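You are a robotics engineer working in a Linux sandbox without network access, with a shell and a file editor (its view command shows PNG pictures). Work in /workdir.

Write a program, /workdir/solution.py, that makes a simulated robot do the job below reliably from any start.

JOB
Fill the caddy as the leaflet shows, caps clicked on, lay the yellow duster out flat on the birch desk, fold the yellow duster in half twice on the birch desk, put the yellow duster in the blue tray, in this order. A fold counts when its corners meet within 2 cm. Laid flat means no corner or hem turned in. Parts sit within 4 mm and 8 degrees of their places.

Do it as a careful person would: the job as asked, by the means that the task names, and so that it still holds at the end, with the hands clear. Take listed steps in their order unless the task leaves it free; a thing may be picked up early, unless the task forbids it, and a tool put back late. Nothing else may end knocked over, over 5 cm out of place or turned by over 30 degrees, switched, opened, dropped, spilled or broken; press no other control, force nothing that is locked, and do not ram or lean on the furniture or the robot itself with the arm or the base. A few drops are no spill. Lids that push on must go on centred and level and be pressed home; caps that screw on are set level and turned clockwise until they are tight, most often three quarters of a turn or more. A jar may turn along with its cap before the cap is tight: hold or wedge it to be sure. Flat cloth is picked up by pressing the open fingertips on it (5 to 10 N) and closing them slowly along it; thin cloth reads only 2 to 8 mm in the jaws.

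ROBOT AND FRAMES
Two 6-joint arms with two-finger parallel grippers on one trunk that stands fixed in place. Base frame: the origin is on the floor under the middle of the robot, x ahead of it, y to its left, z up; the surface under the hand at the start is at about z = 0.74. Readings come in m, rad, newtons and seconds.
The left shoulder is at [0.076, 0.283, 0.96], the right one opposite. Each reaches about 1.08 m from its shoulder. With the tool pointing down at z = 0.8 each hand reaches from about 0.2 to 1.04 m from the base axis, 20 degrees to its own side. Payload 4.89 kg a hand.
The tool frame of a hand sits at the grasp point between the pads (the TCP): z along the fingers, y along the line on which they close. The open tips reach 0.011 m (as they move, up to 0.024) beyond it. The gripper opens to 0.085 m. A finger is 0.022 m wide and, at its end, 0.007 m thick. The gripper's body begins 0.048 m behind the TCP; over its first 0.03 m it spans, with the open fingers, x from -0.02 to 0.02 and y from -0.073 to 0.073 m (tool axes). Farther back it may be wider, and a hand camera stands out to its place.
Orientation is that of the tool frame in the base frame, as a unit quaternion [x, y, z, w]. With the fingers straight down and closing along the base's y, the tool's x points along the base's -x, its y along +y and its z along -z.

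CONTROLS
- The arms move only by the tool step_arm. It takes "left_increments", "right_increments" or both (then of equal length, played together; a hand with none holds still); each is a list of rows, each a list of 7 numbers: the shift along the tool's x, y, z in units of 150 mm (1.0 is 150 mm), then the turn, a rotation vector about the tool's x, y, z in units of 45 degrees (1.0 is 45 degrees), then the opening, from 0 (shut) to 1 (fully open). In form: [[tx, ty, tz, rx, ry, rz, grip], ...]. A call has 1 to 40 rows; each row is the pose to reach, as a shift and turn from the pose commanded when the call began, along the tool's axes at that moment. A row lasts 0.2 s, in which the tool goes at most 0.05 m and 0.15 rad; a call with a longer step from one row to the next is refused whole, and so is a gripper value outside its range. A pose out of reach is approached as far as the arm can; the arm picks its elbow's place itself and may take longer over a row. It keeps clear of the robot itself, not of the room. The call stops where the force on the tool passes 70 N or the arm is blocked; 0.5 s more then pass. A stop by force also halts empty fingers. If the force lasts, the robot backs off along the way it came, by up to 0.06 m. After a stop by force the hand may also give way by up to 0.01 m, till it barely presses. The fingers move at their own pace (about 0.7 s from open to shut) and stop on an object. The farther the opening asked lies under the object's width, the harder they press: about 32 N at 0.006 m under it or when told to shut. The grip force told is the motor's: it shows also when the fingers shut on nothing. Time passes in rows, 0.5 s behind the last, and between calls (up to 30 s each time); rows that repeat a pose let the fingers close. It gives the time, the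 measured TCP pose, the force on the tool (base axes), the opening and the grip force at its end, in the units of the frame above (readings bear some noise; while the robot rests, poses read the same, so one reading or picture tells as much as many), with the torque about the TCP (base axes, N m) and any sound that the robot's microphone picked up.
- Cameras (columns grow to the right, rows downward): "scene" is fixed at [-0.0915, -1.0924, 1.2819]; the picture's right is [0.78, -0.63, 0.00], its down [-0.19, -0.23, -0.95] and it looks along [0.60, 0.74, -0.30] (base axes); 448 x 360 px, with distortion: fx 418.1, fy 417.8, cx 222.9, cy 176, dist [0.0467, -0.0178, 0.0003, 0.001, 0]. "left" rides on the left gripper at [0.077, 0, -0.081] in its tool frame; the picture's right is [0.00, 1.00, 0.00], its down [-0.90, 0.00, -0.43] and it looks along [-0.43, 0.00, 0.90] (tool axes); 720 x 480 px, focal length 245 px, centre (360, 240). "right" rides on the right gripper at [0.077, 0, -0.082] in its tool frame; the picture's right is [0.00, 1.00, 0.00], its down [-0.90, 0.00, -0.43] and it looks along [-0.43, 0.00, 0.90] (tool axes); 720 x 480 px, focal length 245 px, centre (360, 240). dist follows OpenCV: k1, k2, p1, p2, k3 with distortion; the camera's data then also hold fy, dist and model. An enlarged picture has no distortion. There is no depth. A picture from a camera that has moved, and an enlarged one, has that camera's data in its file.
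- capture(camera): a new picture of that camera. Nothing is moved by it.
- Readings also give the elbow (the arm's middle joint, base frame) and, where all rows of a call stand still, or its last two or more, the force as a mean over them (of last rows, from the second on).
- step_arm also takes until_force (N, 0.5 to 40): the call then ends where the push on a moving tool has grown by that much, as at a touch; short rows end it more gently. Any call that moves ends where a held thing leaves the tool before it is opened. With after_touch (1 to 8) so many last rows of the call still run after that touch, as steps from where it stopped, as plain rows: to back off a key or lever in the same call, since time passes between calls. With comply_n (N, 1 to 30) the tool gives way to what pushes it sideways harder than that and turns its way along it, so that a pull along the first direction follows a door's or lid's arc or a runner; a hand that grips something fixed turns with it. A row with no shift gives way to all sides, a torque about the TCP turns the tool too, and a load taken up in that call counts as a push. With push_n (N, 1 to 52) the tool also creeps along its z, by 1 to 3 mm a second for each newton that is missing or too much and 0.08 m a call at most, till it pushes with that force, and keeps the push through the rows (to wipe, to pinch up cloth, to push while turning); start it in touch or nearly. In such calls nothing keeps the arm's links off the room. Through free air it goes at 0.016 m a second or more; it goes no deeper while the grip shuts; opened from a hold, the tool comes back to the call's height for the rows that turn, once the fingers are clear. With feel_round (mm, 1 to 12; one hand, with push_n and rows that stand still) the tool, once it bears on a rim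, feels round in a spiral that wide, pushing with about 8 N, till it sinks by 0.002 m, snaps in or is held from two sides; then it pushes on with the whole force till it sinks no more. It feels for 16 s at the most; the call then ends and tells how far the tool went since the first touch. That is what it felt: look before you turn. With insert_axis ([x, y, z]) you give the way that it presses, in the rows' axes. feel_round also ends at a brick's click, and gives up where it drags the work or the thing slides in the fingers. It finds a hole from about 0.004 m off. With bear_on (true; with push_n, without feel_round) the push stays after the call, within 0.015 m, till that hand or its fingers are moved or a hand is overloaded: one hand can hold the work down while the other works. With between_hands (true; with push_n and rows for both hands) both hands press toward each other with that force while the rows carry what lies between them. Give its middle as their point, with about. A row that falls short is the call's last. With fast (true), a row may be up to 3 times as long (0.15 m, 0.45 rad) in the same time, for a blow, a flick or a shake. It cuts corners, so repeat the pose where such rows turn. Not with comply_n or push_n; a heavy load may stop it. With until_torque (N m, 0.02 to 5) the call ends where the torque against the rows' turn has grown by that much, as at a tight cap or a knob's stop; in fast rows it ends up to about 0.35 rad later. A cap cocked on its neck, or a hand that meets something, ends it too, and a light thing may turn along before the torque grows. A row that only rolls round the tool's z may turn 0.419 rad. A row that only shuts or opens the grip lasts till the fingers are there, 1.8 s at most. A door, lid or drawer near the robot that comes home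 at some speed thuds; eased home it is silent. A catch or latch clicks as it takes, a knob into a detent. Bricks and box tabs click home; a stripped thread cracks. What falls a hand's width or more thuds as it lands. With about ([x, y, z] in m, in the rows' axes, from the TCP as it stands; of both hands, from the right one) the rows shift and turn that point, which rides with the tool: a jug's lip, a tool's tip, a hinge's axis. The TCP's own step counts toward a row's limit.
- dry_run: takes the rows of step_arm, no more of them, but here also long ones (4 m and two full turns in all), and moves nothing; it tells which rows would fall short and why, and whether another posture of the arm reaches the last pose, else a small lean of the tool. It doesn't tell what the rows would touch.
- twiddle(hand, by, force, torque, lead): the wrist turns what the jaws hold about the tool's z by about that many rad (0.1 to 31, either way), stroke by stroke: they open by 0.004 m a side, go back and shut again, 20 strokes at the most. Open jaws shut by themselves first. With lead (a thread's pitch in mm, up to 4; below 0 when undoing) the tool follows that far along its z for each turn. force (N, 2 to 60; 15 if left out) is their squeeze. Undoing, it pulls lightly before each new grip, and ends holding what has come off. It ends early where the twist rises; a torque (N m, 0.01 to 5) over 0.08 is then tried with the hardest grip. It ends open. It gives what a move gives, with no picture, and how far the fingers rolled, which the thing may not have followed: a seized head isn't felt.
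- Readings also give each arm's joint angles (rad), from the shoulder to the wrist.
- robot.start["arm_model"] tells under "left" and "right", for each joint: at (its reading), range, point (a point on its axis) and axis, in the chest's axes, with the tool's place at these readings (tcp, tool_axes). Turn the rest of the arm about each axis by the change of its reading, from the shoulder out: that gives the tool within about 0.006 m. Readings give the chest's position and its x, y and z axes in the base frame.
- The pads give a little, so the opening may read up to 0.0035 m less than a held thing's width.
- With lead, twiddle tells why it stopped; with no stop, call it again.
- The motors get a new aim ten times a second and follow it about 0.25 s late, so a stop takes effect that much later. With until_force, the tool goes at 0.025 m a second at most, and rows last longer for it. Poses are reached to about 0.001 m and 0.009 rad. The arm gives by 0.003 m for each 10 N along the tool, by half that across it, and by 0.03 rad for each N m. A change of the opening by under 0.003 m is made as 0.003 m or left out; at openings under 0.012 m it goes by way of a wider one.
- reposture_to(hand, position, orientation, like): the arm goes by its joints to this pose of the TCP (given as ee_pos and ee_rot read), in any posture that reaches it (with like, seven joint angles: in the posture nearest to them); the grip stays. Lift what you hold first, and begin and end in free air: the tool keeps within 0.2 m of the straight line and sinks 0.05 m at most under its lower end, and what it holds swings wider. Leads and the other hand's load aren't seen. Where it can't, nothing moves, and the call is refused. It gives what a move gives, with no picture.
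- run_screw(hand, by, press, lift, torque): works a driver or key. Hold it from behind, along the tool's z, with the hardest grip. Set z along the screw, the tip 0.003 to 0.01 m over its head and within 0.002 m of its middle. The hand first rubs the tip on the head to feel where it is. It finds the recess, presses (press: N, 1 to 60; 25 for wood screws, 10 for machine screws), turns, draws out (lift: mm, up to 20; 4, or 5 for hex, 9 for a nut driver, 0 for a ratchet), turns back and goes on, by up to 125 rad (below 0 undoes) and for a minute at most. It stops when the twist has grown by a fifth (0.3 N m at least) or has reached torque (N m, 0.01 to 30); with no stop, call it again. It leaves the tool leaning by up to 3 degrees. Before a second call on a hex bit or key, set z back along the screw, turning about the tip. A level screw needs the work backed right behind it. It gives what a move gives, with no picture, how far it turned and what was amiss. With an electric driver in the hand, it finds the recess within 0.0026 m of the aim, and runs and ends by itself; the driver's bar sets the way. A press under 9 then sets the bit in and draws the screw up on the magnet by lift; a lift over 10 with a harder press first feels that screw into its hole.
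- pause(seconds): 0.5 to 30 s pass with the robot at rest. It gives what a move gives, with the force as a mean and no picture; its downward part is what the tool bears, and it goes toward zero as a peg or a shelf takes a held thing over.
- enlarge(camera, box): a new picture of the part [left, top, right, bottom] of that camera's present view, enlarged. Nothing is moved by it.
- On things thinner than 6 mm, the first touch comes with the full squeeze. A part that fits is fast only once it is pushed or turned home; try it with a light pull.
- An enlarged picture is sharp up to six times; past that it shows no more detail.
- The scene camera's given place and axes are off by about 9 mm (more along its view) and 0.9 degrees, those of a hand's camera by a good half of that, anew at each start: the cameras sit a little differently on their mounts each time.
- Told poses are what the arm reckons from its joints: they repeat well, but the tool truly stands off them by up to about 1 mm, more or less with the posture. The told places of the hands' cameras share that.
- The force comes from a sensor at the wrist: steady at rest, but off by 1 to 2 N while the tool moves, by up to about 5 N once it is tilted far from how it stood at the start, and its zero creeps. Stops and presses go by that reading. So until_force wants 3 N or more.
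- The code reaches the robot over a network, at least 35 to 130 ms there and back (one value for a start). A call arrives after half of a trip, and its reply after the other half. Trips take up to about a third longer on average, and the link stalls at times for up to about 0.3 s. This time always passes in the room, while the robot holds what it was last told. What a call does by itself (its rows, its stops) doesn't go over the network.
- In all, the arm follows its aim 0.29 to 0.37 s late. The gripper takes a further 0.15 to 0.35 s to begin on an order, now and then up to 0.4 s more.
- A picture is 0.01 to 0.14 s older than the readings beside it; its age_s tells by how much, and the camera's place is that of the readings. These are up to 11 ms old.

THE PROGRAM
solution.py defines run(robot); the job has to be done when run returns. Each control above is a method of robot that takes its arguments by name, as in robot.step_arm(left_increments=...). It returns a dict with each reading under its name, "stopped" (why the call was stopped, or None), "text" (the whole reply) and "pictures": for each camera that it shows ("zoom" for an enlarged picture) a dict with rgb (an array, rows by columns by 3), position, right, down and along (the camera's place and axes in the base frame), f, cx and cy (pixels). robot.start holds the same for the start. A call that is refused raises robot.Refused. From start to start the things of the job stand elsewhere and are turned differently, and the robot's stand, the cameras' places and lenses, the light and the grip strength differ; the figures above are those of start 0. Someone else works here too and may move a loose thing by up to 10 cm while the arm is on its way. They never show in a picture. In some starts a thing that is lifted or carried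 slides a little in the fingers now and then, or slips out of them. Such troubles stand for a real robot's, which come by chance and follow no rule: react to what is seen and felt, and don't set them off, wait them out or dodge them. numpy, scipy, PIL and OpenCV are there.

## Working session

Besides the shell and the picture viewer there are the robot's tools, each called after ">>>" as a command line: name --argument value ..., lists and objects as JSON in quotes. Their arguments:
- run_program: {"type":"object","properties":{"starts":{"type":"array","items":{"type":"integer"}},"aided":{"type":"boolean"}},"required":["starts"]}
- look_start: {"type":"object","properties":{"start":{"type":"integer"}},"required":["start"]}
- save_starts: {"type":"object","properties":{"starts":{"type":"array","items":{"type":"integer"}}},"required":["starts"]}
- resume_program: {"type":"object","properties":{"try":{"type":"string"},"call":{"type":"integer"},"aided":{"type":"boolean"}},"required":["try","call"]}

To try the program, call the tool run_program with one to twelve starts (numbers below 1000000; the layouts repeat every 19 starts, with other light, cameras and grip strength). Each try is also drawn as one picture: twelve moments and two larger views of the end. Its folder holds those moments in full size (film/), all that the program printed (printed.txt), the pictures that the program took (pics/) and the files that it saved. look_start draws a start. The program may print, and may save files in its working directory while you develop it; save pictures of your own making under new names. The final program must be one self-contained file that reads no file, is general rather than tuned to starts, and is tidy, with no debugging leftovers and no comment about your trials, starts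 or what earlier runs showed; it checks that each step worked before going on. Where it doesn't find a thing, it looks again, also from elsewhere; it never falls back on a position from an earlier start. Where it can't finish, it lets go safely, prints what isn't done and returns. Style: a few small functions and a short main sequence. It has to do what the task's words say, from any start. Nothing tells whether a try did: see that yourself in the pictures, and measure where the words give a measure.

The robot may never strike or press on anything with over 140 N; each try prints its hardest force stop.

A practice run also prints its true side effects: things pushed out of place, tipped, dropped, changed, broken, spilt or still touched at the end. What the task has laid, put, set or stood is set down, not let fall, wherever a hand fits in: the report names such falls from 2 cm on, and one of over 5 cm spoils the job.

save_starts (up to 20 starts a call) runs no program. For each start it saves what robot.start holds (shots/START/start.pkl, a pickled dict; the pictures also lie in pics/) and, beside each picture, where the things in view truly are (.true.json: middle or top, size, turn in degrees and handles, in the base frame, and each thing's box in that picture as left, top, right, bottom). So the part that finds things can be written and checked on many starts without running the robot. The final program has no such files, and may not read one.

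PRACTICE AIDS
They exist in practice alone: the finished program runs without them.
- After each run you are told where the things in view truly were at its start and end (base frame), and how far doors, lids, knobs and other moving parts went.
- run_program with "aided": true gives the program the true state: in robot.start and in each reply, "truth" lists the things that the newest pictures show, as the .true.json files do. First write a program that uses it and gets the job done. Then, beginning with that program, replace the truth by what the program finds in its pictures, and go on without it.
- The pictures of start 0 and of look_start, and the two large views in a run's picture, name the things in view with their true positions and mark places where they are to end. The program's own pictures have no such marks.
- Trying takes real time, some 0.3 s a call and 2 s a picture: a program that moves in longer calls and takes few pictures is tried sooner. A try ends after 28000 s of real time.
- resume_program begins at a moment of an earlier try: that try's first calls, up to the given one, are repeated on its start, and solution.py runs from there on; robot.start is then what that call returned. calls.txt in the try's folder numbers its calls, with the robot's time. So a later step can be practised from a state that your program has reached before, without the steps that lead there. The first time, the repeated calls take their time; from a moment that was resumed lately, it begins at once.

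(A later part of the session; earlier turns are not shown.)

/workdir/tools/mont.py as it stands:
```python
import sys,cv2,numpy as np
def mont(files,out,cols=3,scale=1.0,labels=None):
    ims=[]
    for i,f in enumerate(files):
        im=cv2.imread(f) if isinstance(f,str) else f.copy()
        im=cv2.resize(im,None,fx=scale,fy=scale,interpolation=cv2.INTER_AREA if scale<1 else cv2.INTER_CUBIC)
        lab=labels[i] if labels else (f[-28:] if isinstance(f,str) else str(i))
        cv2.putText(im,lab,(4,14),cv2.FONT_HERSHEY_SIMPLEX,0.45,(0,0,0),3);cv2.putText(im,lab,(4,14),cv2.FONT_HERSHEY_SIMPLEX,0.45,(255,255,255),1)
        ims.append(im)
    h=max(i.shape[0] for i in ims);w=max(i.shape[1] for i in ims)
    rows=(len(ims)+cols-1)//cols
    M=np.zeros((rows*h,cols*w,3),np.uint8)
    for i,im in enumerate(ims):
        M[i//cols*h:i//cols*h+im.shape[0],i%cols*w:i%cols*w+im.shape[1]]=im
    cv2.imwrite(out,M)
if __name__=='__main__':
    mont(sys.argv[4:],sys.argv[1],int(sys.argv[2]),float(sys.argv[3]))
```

```bash
cd /workdir && for s in 12 14; do grep -A14 Traceback runs/038_start$s/log.txt | tail -12; done; python3 tools/acts.py 038 2>/dev/null | tail -12; for s in 0 1 2 4 6 7 8 11 12 14 16 18; do echo "== $s: $(grep -E '^(LOOK|  pair)' runs/038_start$s/log.txt | awk '/^LOOK/{gsub(/[(,]/,"",$7); printf "%s ", $7} /^  pair/{printf "[%s %s] ", $3, $2}' | cut -c1-420)"; done; cat tools/looks2.py
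```

```text
Traceback (most recent call last):
  File "solution.py", line 1569, in run
    at_edge(arms, lane, SIDE, HALF, fold_over)
    ~~~~~~~^^^^^^^^^^^^^^^^^^^^^^^^^^^^^^^^^^^
  File "solution.py", line 1418, in at_edge
    raise Rumpled
<run_path>.Rumpled

Traceback (most recent call last):
  File "solution.py", line 1569, in run
    at_edge(arms, lane, SIDE, HALF, fold_over)
    ~~~~~~~^^^^^^^^^^^^^^^^^^^^^^^^^^^^^^^^^^^
  File "solution.py", line 1407, in at_edge
    corners = see_sheet(arms, lane, length, width, 0.05)
  File "solution.py", line 1376, in see_sheet
    raise Rumpled
<run_path>.Rumpled

trail corner=0                               n=   6 open 0.26->0.27 togo 12.3
any corners=(1, 1)                           n=  19 open 0.27->0.31 togo 8.2
side corners=(1, 1)                          n=   8 open 0.27->0.33 togo 7.8
side corners=(1, 0)                          n=   5 open 0.29->0.32 togo 12.0
-- 0.35 0.55
trail corner=1                               n=   4 open 0.40->0.33 togo nan
any corners=(1, 1)                           n=   4 open 0.37->0.35 togo 10.0
side corners=(1, 1)                          n=   7 open 0.44->0.49 togo 3.4
part corners=(1, 1)                          n=   4 open 0.41->0.75 togo 2.8
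-- 0.55 0.75
part corners=(1, 1)                          n=   4 open 0.65->0.88 togo 1.3
-- 0.75 0.88
== 0: 0.21 [trail 0] 0.27 [trail 0] 0.29 [rot 1.7] 0.39 [side 1.8] 0.66 [rot 2.96] 0.66 [side 1.86] 0.64 [rot 3.89] 0.65 [part 3.09] 0.91 [hem 3.29] 0.96 [hem 3.18] 0.99 0.99 0.98 0.5 0.5 0.51 0.51 0.26 0.26 0.26 
== 1: 0.24 [trail 0] 0.24 [side 1.01] 0.23 [trail 0] 0.28 [any 1.58] 0.32 [any 1.74] 0.36 [any 0.84] 0.37 [any 0.89] 0.34 [any 0.84] 0.3 [any 1.33] 0.42 [part 2.83] 0.98 [hem 2.62] 0.96 [hem 2.36] 0.91 
== 2: 0.21 [trail 0] 0.29 [any 1.6] 0.37 [any 1.64] 0.33 [side 1.24] 0.28 [any 1.41] 0.35 [trail 0] 0.36 [trail 0] 0.28 [trail 0] 0.21 [trail 0] 0.31 [any 1.3] 0.24 [part 1.87] 0.27 [side 0.87] 0.28 [side 0.8] 0.26 
== 4: 0.23 [trail 0] 0.32 [any 1.75] 0.37 [part 3.06] 0.43 [hem 0.96] 0.46 [part 2.31] 0.83 [rot 3.14] 0.81 [part 2.3] 0.97 [hem 3.31] 0.96 [rot 3.47] 0.96 [hem 3.05] 0.98 0.98 0.97 0.51 0.5 0.49 0.5 0.26 0.26 0.25 
== 6: 0.22 [trail 0] 0.25 [any 0.67] 0.26 [part 1.07] 0.29 [side 0.8] 0.32 [trail 0] 0.28 [trail 0] 0.29 [trail 0] 0.26 [trail 0] 0.4 [side 0.47] 0.38 [any 0.55] 0.3 [side 0.34] 0.48 [side 1.18] 0.51 [side 1.44] 0.43 
== 7: 0.2 [trail 0] 0.3 [side 0.33] 0.27 [side 0.31] 0.48 [rot 2.78] 0.5 [side 1.61] 0.74 [part 2.29] 0.85 [part 2.9] 0.89 [rot 3.0] 0.88 [hem 3.02] 0.97 [hem 2.96] 0.95 [rot 3.39] 0.96 [hem 3.31] 0.98 [hem 3.24] 0.98 0.98 0.97 0.98 0.51 0.5 0.5 0.5 0.26 0.26 0.26 
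== 8: 0.27 [trail 0] 0.22 [rot 1.82] 0.22 [side 1.75] 0.28 [any 1.75] 0.24 [trail 0] 0.36 [trail 0] 0.28 [trail 0] 0.26 [trail 0] 0.22 [any 1.18] 0.23 [trail 0] 0.22 [any 0.87] 0.31 [any 1.73] 0.33 [any 0.42] 0.65 [part 2.9] 0.82 
== 11: 0.21 [trail 0] 0.28 [trail 0] 0.21 [any 1.04] 0.28 [side 0.34] 0.29 [trail 0] 0.32 [any 1.01] 0.36 [trail 0] 0.36 [any 1.39] 0.39 [rot 3.04] 0.4 [part 3.03] 0.46 [hem 2.71] 0.51 [trail 0] 0.3 [trail 0] 0.4 
== 12: 0.21 [trail 0] 0.25 [any 0.82] 0.25 [part 1.55] 0.29 [trail 0] 0.55 [side 1.81] 0.56 [rot 3.01] 0.44 [side 1.71] 0.64 [part 3.07] 0.96 [hem 3.17] 0.97 0.97 0.97 0.97 0.5 0.48 0.5 0.48 0.48 0.48 0.48 0.48 
== 14: 0.24 [trail 0] 0.28 [side 1.2] 0.42 [any 1.74] 0.76 [hem 4.0] 0.98 0.98 0.97 0.52 0.45 
== 16: 0.24 [trail 0] 0.3 [rot 3.06] 0.29 [side 1.75] 0.26 [side 1.0] 0.38 [side 1.84] 0.22 [any 1.01] 0.17 [any 0.71] 0.23 [any 1.26] 0.45 [side 0.7] 0.42 [side 0.31] 0.58 [part 1.69] 0.9 [rot 2.28] 0.89 [part 2.1] 0.93 
== 18: 0.21 [trail 0] 0.23 [side 1.68] 0.4 [part 3.04] 0.76 [hem 3.29] 0.94 [hem 3.4] 0.98 [hem 3.25] 0.98 0.98 0.98 0.98 0.51 0.5 0.51 0.5 0.26 0.26 0.25 
import sys,cv2,numpy as np,re
sys.path.insert(0,'/workdir/tools')
from mont import mont
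run=sys.argv[1]; n=int(sys.argv[2]); ims=[];labs=[]
for s in sys.argv[3:]:
    acts={}; k=-1; s,*rg=s.split(':')
    for l in open(f'/workdir/runs/{run}_start{s}/log.txt'):
        if l.startswith('LOOK'): k=int(l.split()[1]); acts[k]=''
        elif l.startswith('HANG') and k>=0: acts[k]+=' H' if 'True' in l else ' F' if 'fold' in l else ''
        elif l.startswith('  pair'): acts[k]+=' '+l.split()[2]+' '+l.split()[1]
        elif l.startswith('PINCH') and k>=0 and l.split()[1]!='0': acts[k]+='r'
    ks=[k for k in acts if not rg or int(rg[0])<=k<=int(rg[1])]
    for k in ks:
        im=cv2.imread(f'/workdir/runs/{run}_start{s}/look{k}.jpg')
        if im is not None: ims.append(im[20:470,130:590]); labs.append(f'{s}/{k}'+acts[k])
mont(ims,'/workdir/view/m.png',n,min(0.6,3.6/n),labs)
```

```bash
cd /workdir && python3 tools/looks2.py 038 10 1:0:14 2:0:14 6:0:14 && cp view/m.png view/m1.png && python3 tools/looks2.py 038 10 8:0:15 11:0:14 16:0:14 && cp view/m.png view/m2.png;  python3 tools/looks2.py 038 8 12:10:19 14:4:10 && cp view/m.png view/m3.png
```

```text
(no output)
```

View /workdir/view/m1.png

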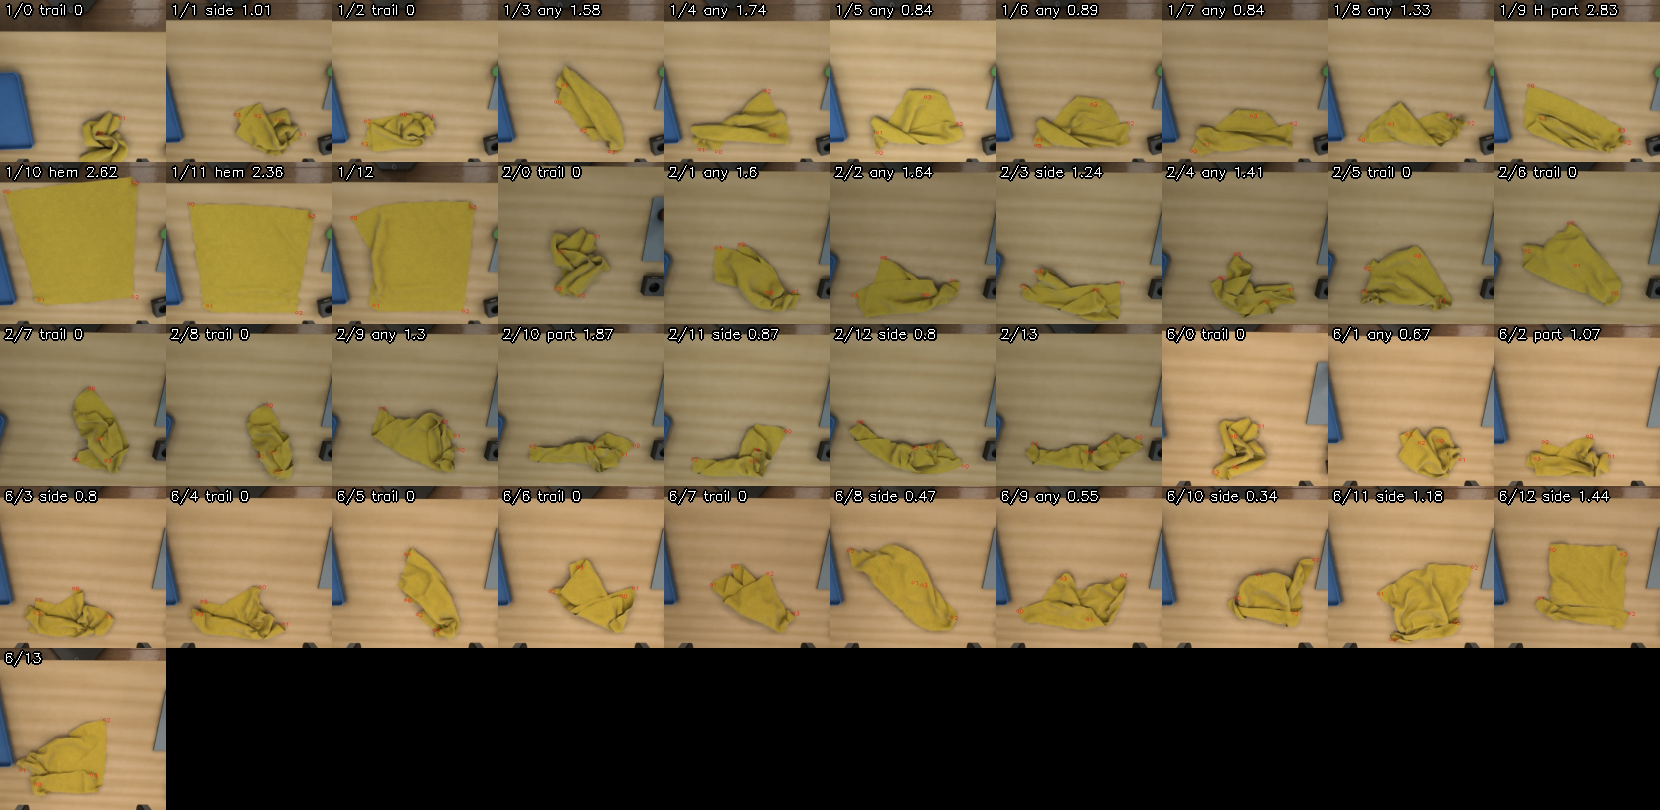

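View /workdir/view/m2.png

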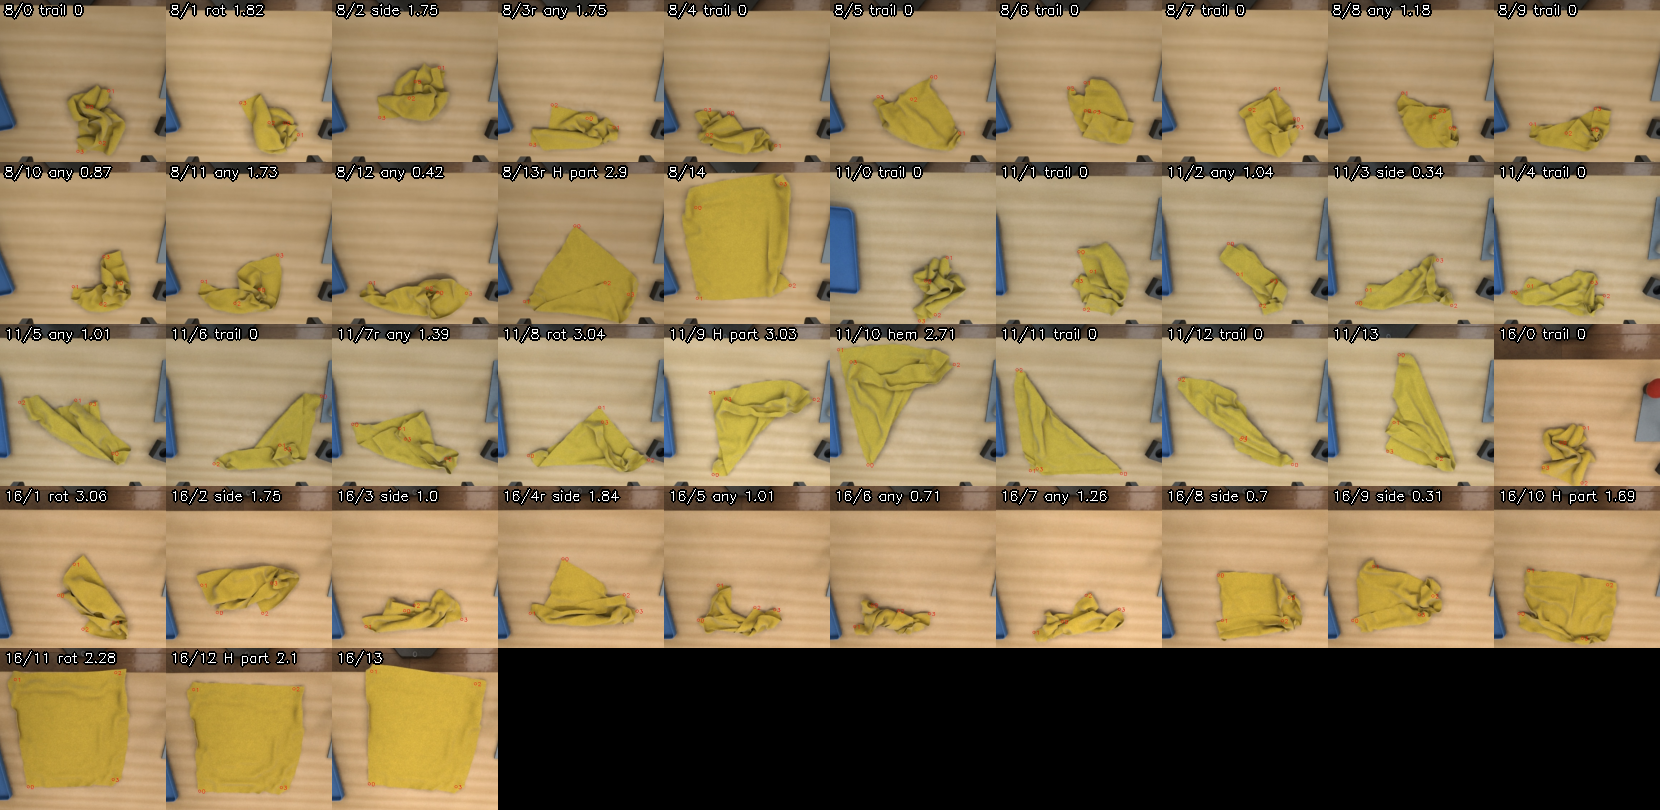

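View /workdir/view/m3.png

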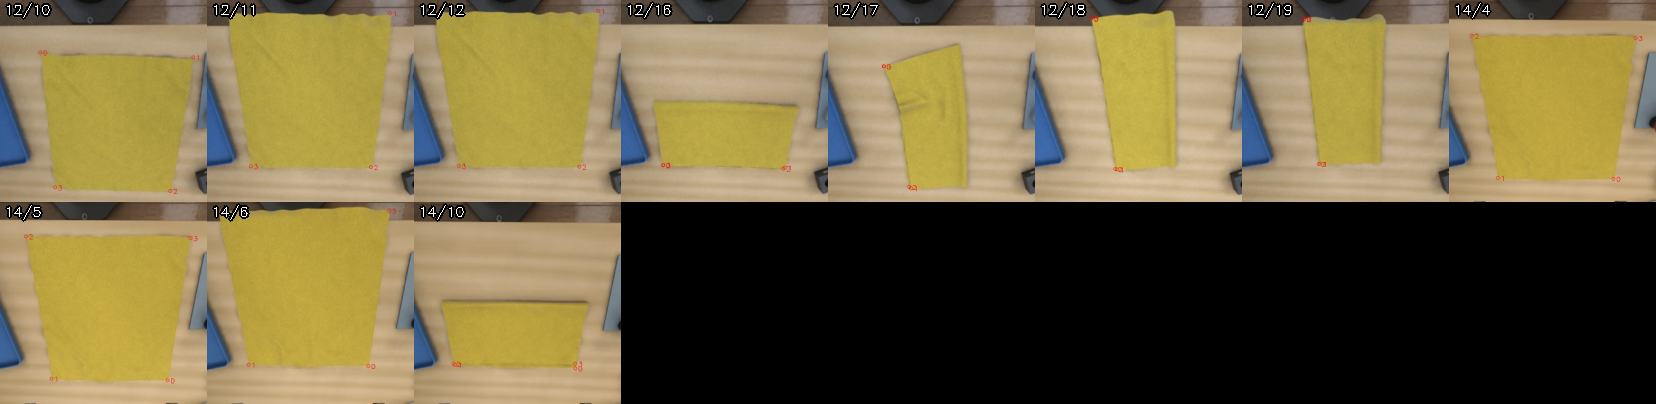

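```bash
cd /workdir; nproc; ls -l --time-style=full-iso runs/038_start7/*.jpg | awk '{print $7, $9}' | sort | head -40; tail -3 runs/038_start7/calls.txt; tail -5 runs/038_start7/printed.txt
```

```text
2
03:03:28.347571578 runs/038_start7/look0.jpg
03:05:44.737949692 runs/038_start7/look1.jpg
03:10:17.518854459 runs/038_start7/look2.jpg
03:14:23.925161603 runs/038_start7/look3.jpg
03:15:02.436189599 runs/038_start7/look4.jpg
03:18:01.973769774 runs/038_start7/look5.jpg
03:20:07.287104705 runs/038_start7/look6.jpg
03:22:38.305395501 runs/038_start7/look7.jpg
03:23:29.346426849 runs/038_start7/look8.jpg
03:25:37.897977656 runs/038_start7/look9.jpg
03:28:49.492142275 runs/038_start7/look10.jpg
03:29:36.462132170 runs/038_start7/look11.jpg
03:31:40.401468298 runs/038_start7/look12.jpg
03:33:38.980819293 runs/038_start7/look13.jpg
03:33:41.704525911 runs/038_start7/look14.jpg
03:34:05.894914706 runs/038_start7/look15.jpg
03:34:26.969342477 runs/038_start7/look16.jpg
03:34:39.410053025 runs/038_start7/c17_under.jpg
03:34:47.018363807 runs/038_start7/c18_gripped.jpg
03:35:07.020844514 runs/038_start7/c19_laid.jpg
03:35:25.061121407 runs/038_start7/look20.jpg
03:36:01.198953455 runs/038_start7/look21.jpg
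03:36:29.335451400 runs/038_start7/look22.jpg
03:36:56.954798025 runs/038_start7/look23.jpg
03:37:13.281945513 runs/038_start7/c24_under.jpg
03:37:24.175925165 runs/038_start7/c25_gripped.jpg
03:37:51.922000910 runs/038_start7/c26_laid.jpg
03:38:10.710899639 runs/038_start7/look27.jpg
03:38:45.621135999 runs/038_start7/look28.jpg
03:39:19.089740428 runs/038_start7/look29.jpg
03:39:23.726034794 runs/038_start7/look30.jpg
03:39:47.364005981 runs/038_start7/c31_under.jpg
03:39:59.350775315 runs/038_start7/c32_gripped.jpg
03:41:40.161060220 runs/038_start7/look33.jpg
248 586.3 s step_arm
249 590.6 s step_arm
250 590.7 s enlarge
```

```bash
cd /workdir && cat src/d_arms.py src/dev.py src/z_main.py src/a_head.py; sed -n 286,298p src/g_cloth.py
```

```text
# ---------------------------------------------------------------- the arms

JAW = 0.085
SIDES = {"left": 1, "right": -1}
FINGERS_DOWN = Rotation.from_quat([0, 1, 0, 0])


def pose(place, yaw=0.0, gap=JAW, lean=(0.0, 0.0)):
    """A hand's place, lean (a level rotation vector), yaw and opening. At yaw 0 the camera is on the robot's side."""
    return np.r_[place[:3], lean[:2], yaw, gap].astype(float)


def but(old, shift=(0, 0, 0), z=None, gap=None):
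    new = old + np.r_[shift, np.zeros(4)]
    new[Z], new[GAP] = new[Z] if z is None else z, new[GAP] if gap is None else gap
    return new


def attitude(hand_pose):
    return Rotation.from_rotvec(np.r_[hand_pose[3:5], 0]) * Rotation.from_rotvec(UP * hand_pose[YAW]) * FINGERS_DOWN


def pose_of(place, turn, gap):
    down = turn.apply(UP)
    lean = unit(np.cross(-UP, down)) * np.arccos(np.clip(-down[2], -1, 1))
    return pose(place, (Rotation.from_rotvec(-lean) * turn * FINGERS_DOWN.inv()).as_rotvec()[2], gap, lean)


def reaches(hand, hand_pose):
    """Whether the wrist stays within the arm's length and off the shoulder, and the last joint within its range."""
    wrist = hand_pose[:3] - 0.242 * attitude(hand_pose).apply(UP) - (0.06, 0.42 * SIDES[hand], 0.96)
    out = np.sqrt(max(norm(wrist[:2]) ** 2 - 0.127 ** 2, 0))
    swing = heading(wrist) + SIDES[hand] * np.arctan2(0.127, out)
    within = out > 0.23 and np.hypot(out, wrist[2] + 0.1) < 0.9 and np.hypot(out - 0.1, wrist[2] + 0.1) < 0.795
    return within and abs(hand_pose[YAW] - swing) < 2.95


def fingertip(gap):
    """How far the fingertips reach beyond the TCP."""
    return 0.024 - 0.013 * (gap / JAW) ** 2


def hand_shape(gap):
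    """Balls (x, y, z and radius, in the tool's frame) that cover the fingers, the gripper's body and its camera."""
    tip, inner = fingertip(gap), gap / 2
    finger = [(x, inner + 0.004, z, 0.004) for x in (-0.007, 0, 0.007) for z in np.arange(tip - 0.004, -0.016, -0.006)]
    finger += [(x, inner + 0.01, tip - 0.042, 0.01) for x in (-0.005, 0.005)] + [(0, inner + 0.016, tip - 0.06, 0.017)]
    finger += [(0, y, -0.068, 0.02) for y in (0.012, 0.032, 0.053)]
    body = [(0, 0, z, 0.045) for z in (-0.122, -0.16, -0.2, -0.25)] + [(0.05, 0, -0.11, 0.025), (0.083, 0, -0.097, 0.03)]
    return np.vstack([finger, np.multiply(finger, (1, -1, 1, 1)), body])


def clearance(hand_pose, things):
    """The least distance from the hand to the things."""
    balls = hand_shape(hand_pose[GAP])
    centres = hand_pose[:3] + attitude(hand_pose).apply(balls[:, :3])
    return min([(thing.distance(centres) - balls[:, 3]).min() for thing in things], default=1.0)


class Arms:
    """Moves the hands along poses given in the base frame."""

    def __init__(self, robot):
        self.robot, self.now, self.snapped = robot, robot.start, False
        if 'left_ee_pos' not in self.now: self.now = robot.pause(seconds=0.5)  # dev
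        self.aim = {hand: self.read(hand) for hand in SIDES}

    def read(self, hand):
        return pose_of(self.now[hand + "_ee_pos"], Rotation.from_quat(self.now[hand + "_ee_rot"]), self.now[hand + "_opening"])

    def force(self, hand):
        return np.array(self.now[hand + "_contact_force"])

    def paths(self, ways, step):
        """The ways of the hands, cut into steps that a row allows."""
        ways = {hand: np.vstack([self.aim[hand], way]) for hand, way in ways.items()}
        legs = np.array([np.diff(way, axis=0) for way in ways.values()])
        counts = np.maximum(norm(legs[..., :3]) / step, (norm(legs[..., 3:5]) + abs(legs[..., YAW])) / 0.145).max(0).astype(int) + 1
        marks = np.concatenate([k + np.arange(1, count + 1) / count for k, count in enumerate(counts)])
        return {hand: np.c_[np.transpose([np.interp(marks, np.arange(len(way)), column) for column in way.T[:GAP]]),
                            way[np.ceil(marks - 1e-9).astype(int), GAP]] for hand, way in ways.items()}

    def rows(self, paths):
        rows = {}
        for hand, path in paths.items():
            start, back = self.aim[hand][:3], attitude(self.aim[hand]).inv()
            rows[hand + "_increments"] = [np.r_[back.apply(p[:3] - start) / 0.15, (back * attitude(p)).as_rotvec() / (np.pi / 4),
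                                                np.clip(p[GAP] / JAW, 0, 1)].tolist() for p in path]
        return rows

    def move(self, step=0.045, **options):
        """Follow the poses listed for `left` and `right`. False where the move was stopped or fell short."""
        paths = self.paths({hand: options.pop(hand) for hand in SIDES if hand in options}, step)
        while True:
            left_over = min(map(len, paths.values()))
            turned = np.max([norm(p[:, 3:5] - self.aim[h][3:5]) + abs(p[:, YAW] - self.aim[h][YAW]) for h, p in paths.items()], axis=0)
            count = min(40, left_over, np.r_[turned > 2.9, True].argmax())
            self.now = self.robot.step_arm(**self.rows({hand: path[:count] for hand, path in paths.items()}), **options)
            arrived, self.snapped = not self.now["stopped"], self.snapped or "heard: snap" in self.now["text"]
            for hand, path in paths.items():
                wanted, reached = path[count - 1], but(self.read(hand), gap=path[count - 1][GAP])
                reached[YAW] = wanted[YAW] + wrap(reached[YAW] - wanted[YAW])
                off = max(norm((reached - wanted)[:3]), 0.13 * norm((reached - wanted)[3:]))
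                note(self, hand, count, wanted, reached)  # dev
                pressing = norm(self.force(hand)) > 6 and not self.now["stopped"] and "push_n" not in options
                self.aim[hand] = wanted if pressing else reached if off > 0.0015 else (wanted + reached) / 2
                arrived = arrived and ("push_n" in options or off < 0.015)
            if not arrived or count == left_over:
                return arrived
            paths = self.paths({hand: path[count:] for hand, path in paths.items()}, step)

    def look(self, box=None):
        reply = self.robot.enlarge(camera="left", box=[int(v) for v in box]) if box else self.robot.capture(camera="left")
        TRUTH[:] = reply.get('truth', TRUTH)  # dev
        return View(reply["pictures"]["zoom" if box else "left"], self.read("left")[:3], attitude(self.read("left")))

    def look_at(self, point, size):
        """An enlarged picture that shows `size` metres round the point."""
        x, y, z = attitude(self.aim["left"]).inv().apply(point - self.aim["left"][:3]) - CAMERA
        depth = max(0.9 * z - 0.43 * x, 0.05)
        half = np.clip(245 * size / 2 / depth, 40, 240) * np.array([1.5, 1])
        middle = np.clip((360, 240) + 245 * np.array([y, -0.9 * x - 0.43 * z]) / depth, half, (720, 480) - half)
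        return self.look([*(middle - half), *(middle + half)])


import time, pickle, builtins
LOG = open('log.txt', 'w'); TRUTH = []; T0 = time.time(); CALLS = [0]; SEEN = [-1]
def log(*a): builtins.print(' '.join(map(str, a)).replace('np.float64', '').replace('np.float32', ''), file=LOG, flush=True)
def r3(v, k=3): return np.round(np.asarray(v, float), k).tolist()
def note(arms, hand, n, q, m):
    r = arms.now; TRUTH[:] = r.get('truth', TRUTH)
    extra = [l[:100] for l in r['text'].split('\n') if not l.startswith(('t:', 'left_', 'right_', 'chest', 'left joints', 'right joints', 'stopped in'))]
    log(f"  #{CALLS[0]} t={r['t']} re={time.time()-T0:.0f} {hand[0]} n={n} aim={r3(q)} d={r3((m-q)[:3]*1000,1)} F={r[hand+'_contact_force']} op={r[hand+'_opening']} gf={r[hand+'_grasp_force']}", extra or '', ('STOP ' + r['stopped'][:70]) if r['stopped'] else '')
def true(name):
    for t in TRUTH:
        if t['name'] == name and 'centre' in t: return t
class Counted:
    def __init__(s, robot): s.r = robot; s.start = robot.start; s.Refused = robot.Refused; TRUTH[:] = robot.start.get('truth', [])
    def __getattr__(s, k):
        def f(**kw):
            CALLS[0] += 1; return getattr(s.r, k)(**kw)
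        return f
def snap(view, tag, marks=(), lines=()):
    im = np.clip(view.rgb[:, :, ::-1], 0, 255).astype(np.uint8).copy(); d = true('yellow duster')
    if d and 'own_corners' in d:
        for i, c in enumerate(d['own_corners']):
            u = view.project(np.array(c)).astype(int); cv2.circle(im, tuple(u), 4, (0, 0, 255), 1); cv2.putText(im, str(i), tuple(u + 6), 0, 0.5, (0, 0, 255), 1)
    for a, b in lines: cv2.line(im, tuple(view.project(a).astype(int)), tuple(view.project(b).astype(int)), (255, 0, 0), 2)
    for p in marks: cv2.circle(im, tuple(view.project(p).astype(int)), 0, (0, 255, 255), -1)
    cv2.imwrite(f'{tag}.jpg', im)


def gaps(tag):
    d = true('yellow duster')
    if d:
        c = np.array(d['own_corners']); log('GAPS', tag, [int(1000 * np.linalg.norm(c[i] - c[j])) for i, j in ((0, 1), (1, 2), (2, 3), (3, 0), (0, 2), (1, 3))], d['lies_open'], d['top_z'], d['own_corners'])


NAMES = {'mister bottle': 'mister bottle', 'swab tube': 'swab tube', 'brush': 'dusting brush', 'air blower': 'air blower', 'mister cap': 'mister cap', 'tube cap': 'tube cap'}
def compare(tag, thing):
    if isinstance(thing, Caddy):
        t = true('cleaning caddy'); log('CMP', tag, 'caddy', r3(thing.middle), t and r3((thing.middle[:2] - t['centre'][:2]) * 1e3, 1), t and round(np.degrees(wrap(thing.yaw - np.radians(t['yaw']))), 1))
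    else:
        t = true(NAMES[thing.solid.name]); log('CMP', tag, thing.solid.name, r3(thing.middle), t and r3(((thing.at(0.0405) if thing.solid is TUBE else thing.middle) - t['centre']) * 1e3, 1), 'tilt', round(np.degrees(thing.tilt)), t and t['tilt'])
def picture(view, tag, things, others=()):
    im = np.clip(view.rgb[:, :, ::-1], 0, 255).astype(np.uint8).copy()
    for t in things:
        s = sighted(t, view, [o for o in [*things, *others] if o is not t], 0.001)
        if s:
            for u in view.project(s[1]): cv2.circle(im, tuple(u.astype(int)), 1, (0, 255, 255), -1)
    SEEN[0] += 1; cv2.imwrite(f'p{SEEN[0]:02d}_{tag}.jpg', im)
def keep(views, solid, bench):
    SEEN[0] += 1; pickle.dump(dict(views=[(np.clip(v.rgb, 0, 255).astype(np.uint8), v.told_eye, v.told_axes, v.f, v.centre) for v in views], mount=View.mount, birch=View.birch, solid=solid.name, truth=list(TRUTH)), open(f'v{SEEN[0]:02d}.pkl', 'wb'))

def state(arms, tag):
    v = arms.look(); SEEN[0] += 1; cv2.imwrite(f'c{SEEN[0]:02d}_{tag}.jpg', np.clip(v.rgb[:, :, ::-1], 0, 255).astype(np.uint8))
    d = true('yellow duster')
    if d:
        C = np.array(d['own_corners']); log('STATE', tag, np.round((C - [0, 0, DESK]) * 1e3).astype(int).tolist(), round(1e3 * norm(C[:, None] - C).max()), [(arms.now[h + '_opening'], arms.now[h + '_grasp_force']) for h in SIDES])


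def side_look(arms, tag, at):
    r = arms.robot.capture(camera='scene'); p = r['pictures']['scene']; d = at - np.array(p['position'])
    u = np.array([p['cx'], p['cy']]) + p['f'] * np.array([d @ p['right'], d @ p['down']]) / (d @ p['along'])
    u = np.clip(u, (70, 70), np.array(p['rgb'].shape[1::-1]) - 70)
    r = arms.robot.enlarge(camera='scene', box=[int(v) for v in (*(u - 70), *(u + 70))]); SEEN[0] += 1
    cv2.imwrite(f'c{SEEN[0]:02d}_{tag}.jpg', r['pictures']['zoom']['rgb'][:, :, ::-1])


# ---------------------------------------------------------------- the job

def withdraw(arms):
    """Set down whatever a hand still holds, and lift both hands clear."""
    for hand in SIDES:
        if arms.now[hand + "_grasp_force"] > 5 and arms.now[hand + "_opening"] > 0.001:
            arms.move(**{hand: [but(arms.aim[hand], z=TOUCH, gap=0.0)]}, step=0.005, until_force=5)
            arms.move(**{hand: [but(arms.aim[hand], gap=0.06)] * 2})
    together(arms, [{hand: lifted(p, 0.95) for hand, p in arms.aim.items()}])


def run(robot):
    robot = Counted(robot)  # dev
    arms, undone = Arms(robot), "filling the caddy and putting the duster away"
    try:
        park(arms)
        bench = Bench(meet_caddy(arms), {}, {}, [])
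        log('MOUNT', View.mount.tolist(), View.birch.tolist())  # dev
        survey(arms, bench)
        fill_caddy(arms, bench)
        undone = "putting the duster away"
        log('FILLED', CALLS[0], arms.now['t'], r3(bench.caddy.middle), round(bench.caddy.yaw, 3))  # dev
        put_duster_away(arms, Lane(bench.things()))
        print("Done.")
    except (Trouble, robot.Refused) as trouble:
        print(f"Not done: {undone} ({trouble}).")
        import traceback; log(traceback.format_exc())  # dev
    withdraw(arms)
"""Fill the cleaning caddy, then lay the duster flat, fold it twice and put it in the tray."""
from dataclasses import dataclass
from itertools import product

import cv2
import numpy as np
from scipy import ndimage
from scipy.optimize import least_squares
from scipy.spatial.transform import Rotation

DESK = 0.74
UP = np.array([0.0, 0.0, 1.0])
X, Y, Z, YAW, GAP = 0, 1, 2, 5, 6
RANDOM = np.random.default_rng(0)


class Trouble(Exception):
    """A step that could not be done."""


def norm(v):
    return np.linalg.norm(v, axis=-1)


def unit(v):
    return v / (norm(v)[..., None] + 1e-12)


def heading(v):
    return np.arctan2(v[1], v[0])


def towards(angle):
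    return np.array([np.cos(angle), np.sin(angle), 0.0])


def wrap(angle):
    return (angle + np.pi) % (2 * np.pi) - np.pi


    homeward = not slack and (first.inward + second.inward) @ normal > 0
    drawn, lean = towards(np.pi * homeward), 0.75 * homeward

    def way(poses):
        width = min(line_of(poses)[2], 0.32)
        middle = lane.middle + (0, np.sign((first.place - second.place)[Y]) * max(0, 0.275 - width) / 2, 0)
        return [swung(poses, middle + along * drawn, z, 0, width, lean * (z > 1)) for along, z in
                ((-0.195, 1.13), (-0.195, 1.09), (0.06, 0.82), (0.14, TOUCH + 0.024), (0.125, TOUCH + 0.002))]

    if not (poses := hands_for(lane, grips, way)):
        return None
    if not pinch(arms, poses, {hand: grip.inward for hand, grip in grips.items()}):
        return 0 * drawn
```

```bash
cd /workdir && ls runs | sed 's/_start.*//' | sort | uniq -c | tr '\n' ' '; echo; cat tools/acts.py; cat tools/off.py; for r in 019 020 021 030 031 032 033 034 035 036 037 038; do echo -n "$r: "; for d in runs/${r}_start*; do [ -f $d/log.txt ] && grep -E '^LOOK' $d/log.txt | python3 -c "
import sys,re
v=[float(m.group(1)) for l in sys.stdin if (m:=re.search(r' \((0\.\d+|1\.0),',l))]
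k=[i for i,x in enumerate(v) if x>0.72]
print(k[0] if k else '>%d'%(len(v)-1),end=' ')"; done; echo; done; which gcc g++ cc clang; python3 -c "import numba" 
```

```text
      1 002       1 003       4 004      12 005       1 006       1 007       1 008      12 009       1 010       1 011       1 012       1 013       1 014      12 015       4 016       4 017       4 018       1 019      12 020       1 021       1 022       1 023       1 024       1 025       1 026       1 027       1 028       1 029       1 030       1 031      12 032       1 033       1 034       1 035      12 036      12 037      12 038 
import re,glob,ast,sys,numpy as np,pickle
def load(runs):
    out=[]
    for run in runs:
        for d in sorted(glob.glob(f'/workdir/runs/{run}_start*')):
            seq=[]; cur=None
            for l in open(d+'/log.txt'):
                if l.startswith('LOOK'):
                    m=re.match(r'LOOK (\d+) call \d+ t ([\d.]+) (.*)',l); t=ast.literal_eval(m[3])
                    cur=dict(dir=d,k=int(m[1]),t=float(m[2]),open=t[0] if t else np.nan,C=np.array(t[2]) if t else None,kind=None,pinch=[],tips=[]); seq.append(cur)
                elif cur is None: continue
                elif l.startswith('  tips'):
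                    cur['stale']=float(l.split()[1]); cur['tips']=ast.literal_eval(l.split(None,2)[2])
                elif l.startswith('PINCH'): cur['pinch'].append(ast.literal_eval(l.split(None,2)[2]))
                elif l.startswith('HANG'):
                    p=l.split(None,4); cur['home']=p[1]=='True'; cur['w0']=float(p[2]); cur['w1']=float(p[3]); cur['hang']=ast.literal_eval(p[4])
                elif l.startswith('  pair'):
                    p=l.split(None,3); cur['worth']=float(p[1]); cur['kind']=p[2]
                    cur['grips']=[np.array(ast.literal_eval(g)) for g in re.findall(r'\[[^\]]*\]',p[3])]
            for i,c in enumerate(seq):
                c['next']=[s['open'] for s in seq[i+1:i+30]]; c['prev']=seq[i-1]['kind'] if i else None; c['after']=seq[i+1] if i+1<len(seq) else None
                if c['kind'] and c['next']: out.append(c)
    return out
def togo(c):
    for i,o in enumerate(c['next']):
        if o>=0.88: return i+1
    return np.nan if len(c['next'])<10 else 15
if __name__=='__main__':
    A=load(sys.argv[1:]); print(len(A))
    def row(tag,S):
        if len(S)<4: return
        g=np.array([togo(c) for c in S],float)
        print(f"{tag:44s} n={len(S):4d} open {np.mean([c['open'] for c in S]):.2f}->{np.mean([c['next'][0] for c in S]):.2f} togo {np.nanmean(np.minimum(g,15)):.1f}")
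    for lo,hi in ((0,.35),(.35,.55),(.55,.75),(.75,.88)):
        print('--',lo,hi)
        for kind in ('trail','any','side','part','hem'):
            S=[c for c in A if lo<=c['open']<hi and c['kind']==kind]
            if kind=='trail':
                for t in (1,0): row(f'trail corner={t}',[c for c in S if (np.linalg.norm(c['C'][:,:2]-c['grips'][0],axis=1).min()<0.06)==t])
                continue
            for n in ((1,1),(1,0),(0,1),(0,0)):
                row(f'{kind} corners={n}',[c for c in S if tuple(int(np.linalg.norm(c['C'][:,:2]-g,axis=1).min()<0.062) for g in c['grips'])==n])
import os,sys,re,ast,pickle,glob; os.chdir('/tmp')
sys.path.insert(0,'/workdir/tools')
exec(open('/workdir/solution.py').read())
from acts import load
LANES={}
def scene(c):
    d=c['dir']
    if d not in LANES:
        txt=open(d+'/log.txt').read()
        m=re.search(r'^MOUNT (\[.*?\]) (\[.*?\])(?: (\[.*?\]) (\S+))?',txt,re.M); birch=np.array(ast.literal_eval(m[2]))
        f=re.search(r'^FILLED \d+ \S+ (\[.*?\]) (\S+)',txt,re.M)
        cad=Caddy(np.array(ast.literal_eval(f[1])),float(f[2])) if f else Caddy(np.array(ast.literal_eval(m[3])),float(m[4]))
        LANES[d]=(birch,Lane([cad]+[Part(s,np.r_[cad.at(HOLES[s][0])[:2],FLOOR],UP) for s in HOLES]))
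    View.birch,lane=LANES[d]; View.mount=np.zeros(6)
    o,t,rgb,eye,axes,ff,ce=pickle.load(open(f"{d}/o{c['k']}.pkl",'rb'))
    v=View.__new__(View); v.rgb=rgb.astype(np.float32); v.told_eye=eye; v.told_axes=axes; v.f=ff; v.centre=ce; v.masks={}
    lane.update(v)
    return lane,o,v
019: 0 
020: 6 4 3 5 4 3 3 7 4 3 3 3 
021: 0 
030: >4 
031: >-1 
032: 3 3 8 >44 12 2 3 >-1 4 4 2 3 
033: 0 
034: 0 
035: 0 
036: 8 5 7 8 5 11 >-1 4 >-1 5 3 3 
037: 6 8 6 >9 3 >9 >9 8 7 6 4 7 
038: 8 10 >13 8 3 11 3 >13 5 >13 5 14 which: no gcc in (/usr/local/sbin:/usr/local/bin:/usr/sbin:/usr/bin:/sbin:/bin)
which: no g++ in (/usr/local/sbin:/usr/local/bin:/usr/sbin:/usr/bin:/sbin:/bin)
which: no cc in (/usr/local/sbin:/usr/local/bin:/usr/sbin:/usr/bin:/sbin:/bin)
which: no clang in (/usr/local/sbin:/usr/local/bin:/usr/sbin:/usr/bin:/sbin:/bin)
Traceback (most recent call last):
  File "<string>", line 1, in <module>
    import numba
ModuleNotFoundError: No module named 'numba'
```

```bash
cd /workdir && ls old old/* runs/020_start0 runs/032_start0 | head -120
```

```text
old/cloth0.py
old/clothx.py
old/core.py
old/e1.py
old/e2.py
old/e3.py
old/e4.py
old/g_cloth_009.py
old/g_cloth_015.py
old/g_cloth_022.py
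old/g_cloth_031.py
old/h_fold_031.py
old/h_fold_032.py
old/lib0.py
old/x4_026.py

old:
cloth0.py
clothx.py
core.py
e1.py
e2.py
e3.py
e4.py
g_cloth_009.py
g_cloth_015.py
g_cloth_022.py
g_cloth_031.py
h_fold_031.py
h_fold_032.py
lib0.py
src_036
x4_026.py

old/src_036:
a_head.py
b_view.py
c_models.py
d_arms.py
dev.py
e_survey.py
f_caddy.py
g_cloth.py
h_fold.py
x1.py
x2.py
x3.py
x4.py
x5.py
x6.py
z_main.py

runs/032_start0:
c24_pinched.jpg
c25_hang.jpg
c29_under.jpg
c30_gripped.jpg
c31_laid.jpg
c36_under.jpg
c37_gripped.jpg
calls.txt
film
film.png
log.txt
look20.jpg
look21.jpg
look22.jpg
look23.jpg
look26.jpg
look27.jpg
look28.jpg
look32.jpg
look33.jpg
look34.jpg
look35.jpg
look38.jpg
o20.pkl
o21.pkl
o22.pkl
o23.pkl
o26.pkl
o27.pkl
o28.pkl
o32.pkl
o33.pkl
o34.pkl
p01_check.jpg
p03_hover.jpg
p04_check.jpg
p06_hover.jpg
p07_check.jpg
p09_hover.jpg
p10_check.jpg
p12_hover.jpg
p13_check.jpg
p15_hover.jpg
p16_check.jpg
p18_hover.jpg
p19_check.jpg
pics
printed.txt
solution.py
v00.pkl
v02.pkl
v05.pkl
v08.pkl
v11.pkl
v14.pkl
v17.pklls: cannot access 'runs/020_start0': No such file or directory
```

```bash
cd /workdir && ls -d runs/020* runs/032*| tr '\n' ' '; a=$(grep -n "the duster$" runs/032_start0/solution.py | head -1 | cut -d: -f1); b=$(grep -n "folding and stowing" runs/032_start0/solution.py | cut -d: -f1); sed -n "${a},${b}p" runs/032_start0/solution.py > /tmp/g032.py; diff /tmp/g032.py src/g_cloth.py | grep -E '^<' | cut -c3-220
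```

```text
runs/020_start1 runs/020_start10 runs/020_start14 runs/020_start15 runs/020_start18 runs/020_start2 runs/020_start3 runs/020_start4 runs/020_start5 runs/020_start6 runs/020_start7 runs/020_start9 runs/032_start0 runs/032_start1 runs/032_start10 runs/032_start11 runs/032_start2 runs/032_start3 runs/032_start4 runs/032_start5 runs/032_start6 runs/032_start7 runs/032_start8 runs/032_start9 PINCH = 0.04
INSET = 0.033
        self.blocked = np.where(hidden, self.blocked, ndimage.binary_opening(view.shows("birch", GRID) == 0, np.ones((3, 3))))
        self.middle = np.array([self.edge + 0.205, ys[best], DESK])
    """The x at which the picture turns most sharply from the floor to the lighter desk."""
    points = np.stack(np.meshgrid(xs, y + np.linspace(-0.25, 0.25, 60), [DESK], indexing="ij"), -1).reshape(-1, 3)
    light = view.colours_at(points)[:, 0].reshape(len(xs), -1)
    return xs[ndimage.gaussian_filter1d(light, 3, axis=0, order=1).mean(1).argmax()]
        first = Grip(tip.place + INSET * tip.inward, tip.inward)
                yield 2 * tip.corner + end.corner + (0.5 if length > 0.335 else -0.4), "hem", first, Grip(edge[-1] + INSET * inward, inward)
                second = Grip(edge[-1] - (0.02 + turned_in) * along + 0.03 * across, across)
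                yield 1.5 * tip.corner - 0.35 - 0.5 * diagonal, "any", first, Grip(other.place + INSET * other.inward, other.inward)
    grips = [Grip(tip.place + 0.028 * tip.inward, tip.inward) for tip in RANDOM.permutation(tips_of(outline))]
def spread(arms, lane, first, second, slack, overturn):
    homeward = not slack and ((first.inward + second.inward) @ normal > 0) != overturn
                ((-0.195, 1.13), (-0.195, 1.09), (0.06, 0.82), (0.14, TOUCH + 0.02), (0.128, TOUCH + 0.002))]
    work_fingers(arms, {hand: 0.012 * drawn - 0.023 * towards(heading(grip.inward) - slant) for hand, grip in grips.items()}, 0.046, 5)
    corners = corners_of(outline)
    return (abs(sides - (length, width) * 2).max() < slack and missing.max() < slack
            and abs(area(outline) / (length * width) - 1) < slack / min(length, width))
def open_out(arms, lane, outline, drawn, stale):
    tips = tips_of(outline)
    if drawn is not None and tips:
        min(tips, key=lambda tip: tip.place @ drawn).corner += 0.4 * norm(drawn)
        for worth, kind, first, second in sorted(pairs_of(tips), key=lambda pair: (0.3 + 0.4 * stale) * RANDOM.random() - pair[0]):
            if worth > 0.3 and (drawn := spread(arms, lane, first, second, kind in ("side", "any"), stale % 3 == 2)) is not None:
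                log('  pair', round(worth, 2), kind, r3(first.place[:2]), r3(second.place[:2]))  # dev
                return drawn
    return trail_out(arms, lane, outline)
    drawn, widest, stale = None, 0.0, 0
    for attempt in range(45):
        if is_sheet(outline, SIDE, SIDE, 0.012):
            corners, drawn = corners_of(outline), np.zeros(3)
            if norm(corners.mean(0) - lane.middle) < 0.08 and abs(heading(axis_of(corners))) < 0.2:
                return corners
        widest, stale = (area(outline), 0) if area(outline) > 1.1 * widest else (widest, stale + 1)
        if stale > (2 if widest < 0.75 * SIDE ** 2 else 6):
        drawn = open_out(arms, lane, outline, drawn, stale)
    raise Trouble("the duster couldn't be laid flat")
# ---------------------------------------------------------------- folding and stowing
```

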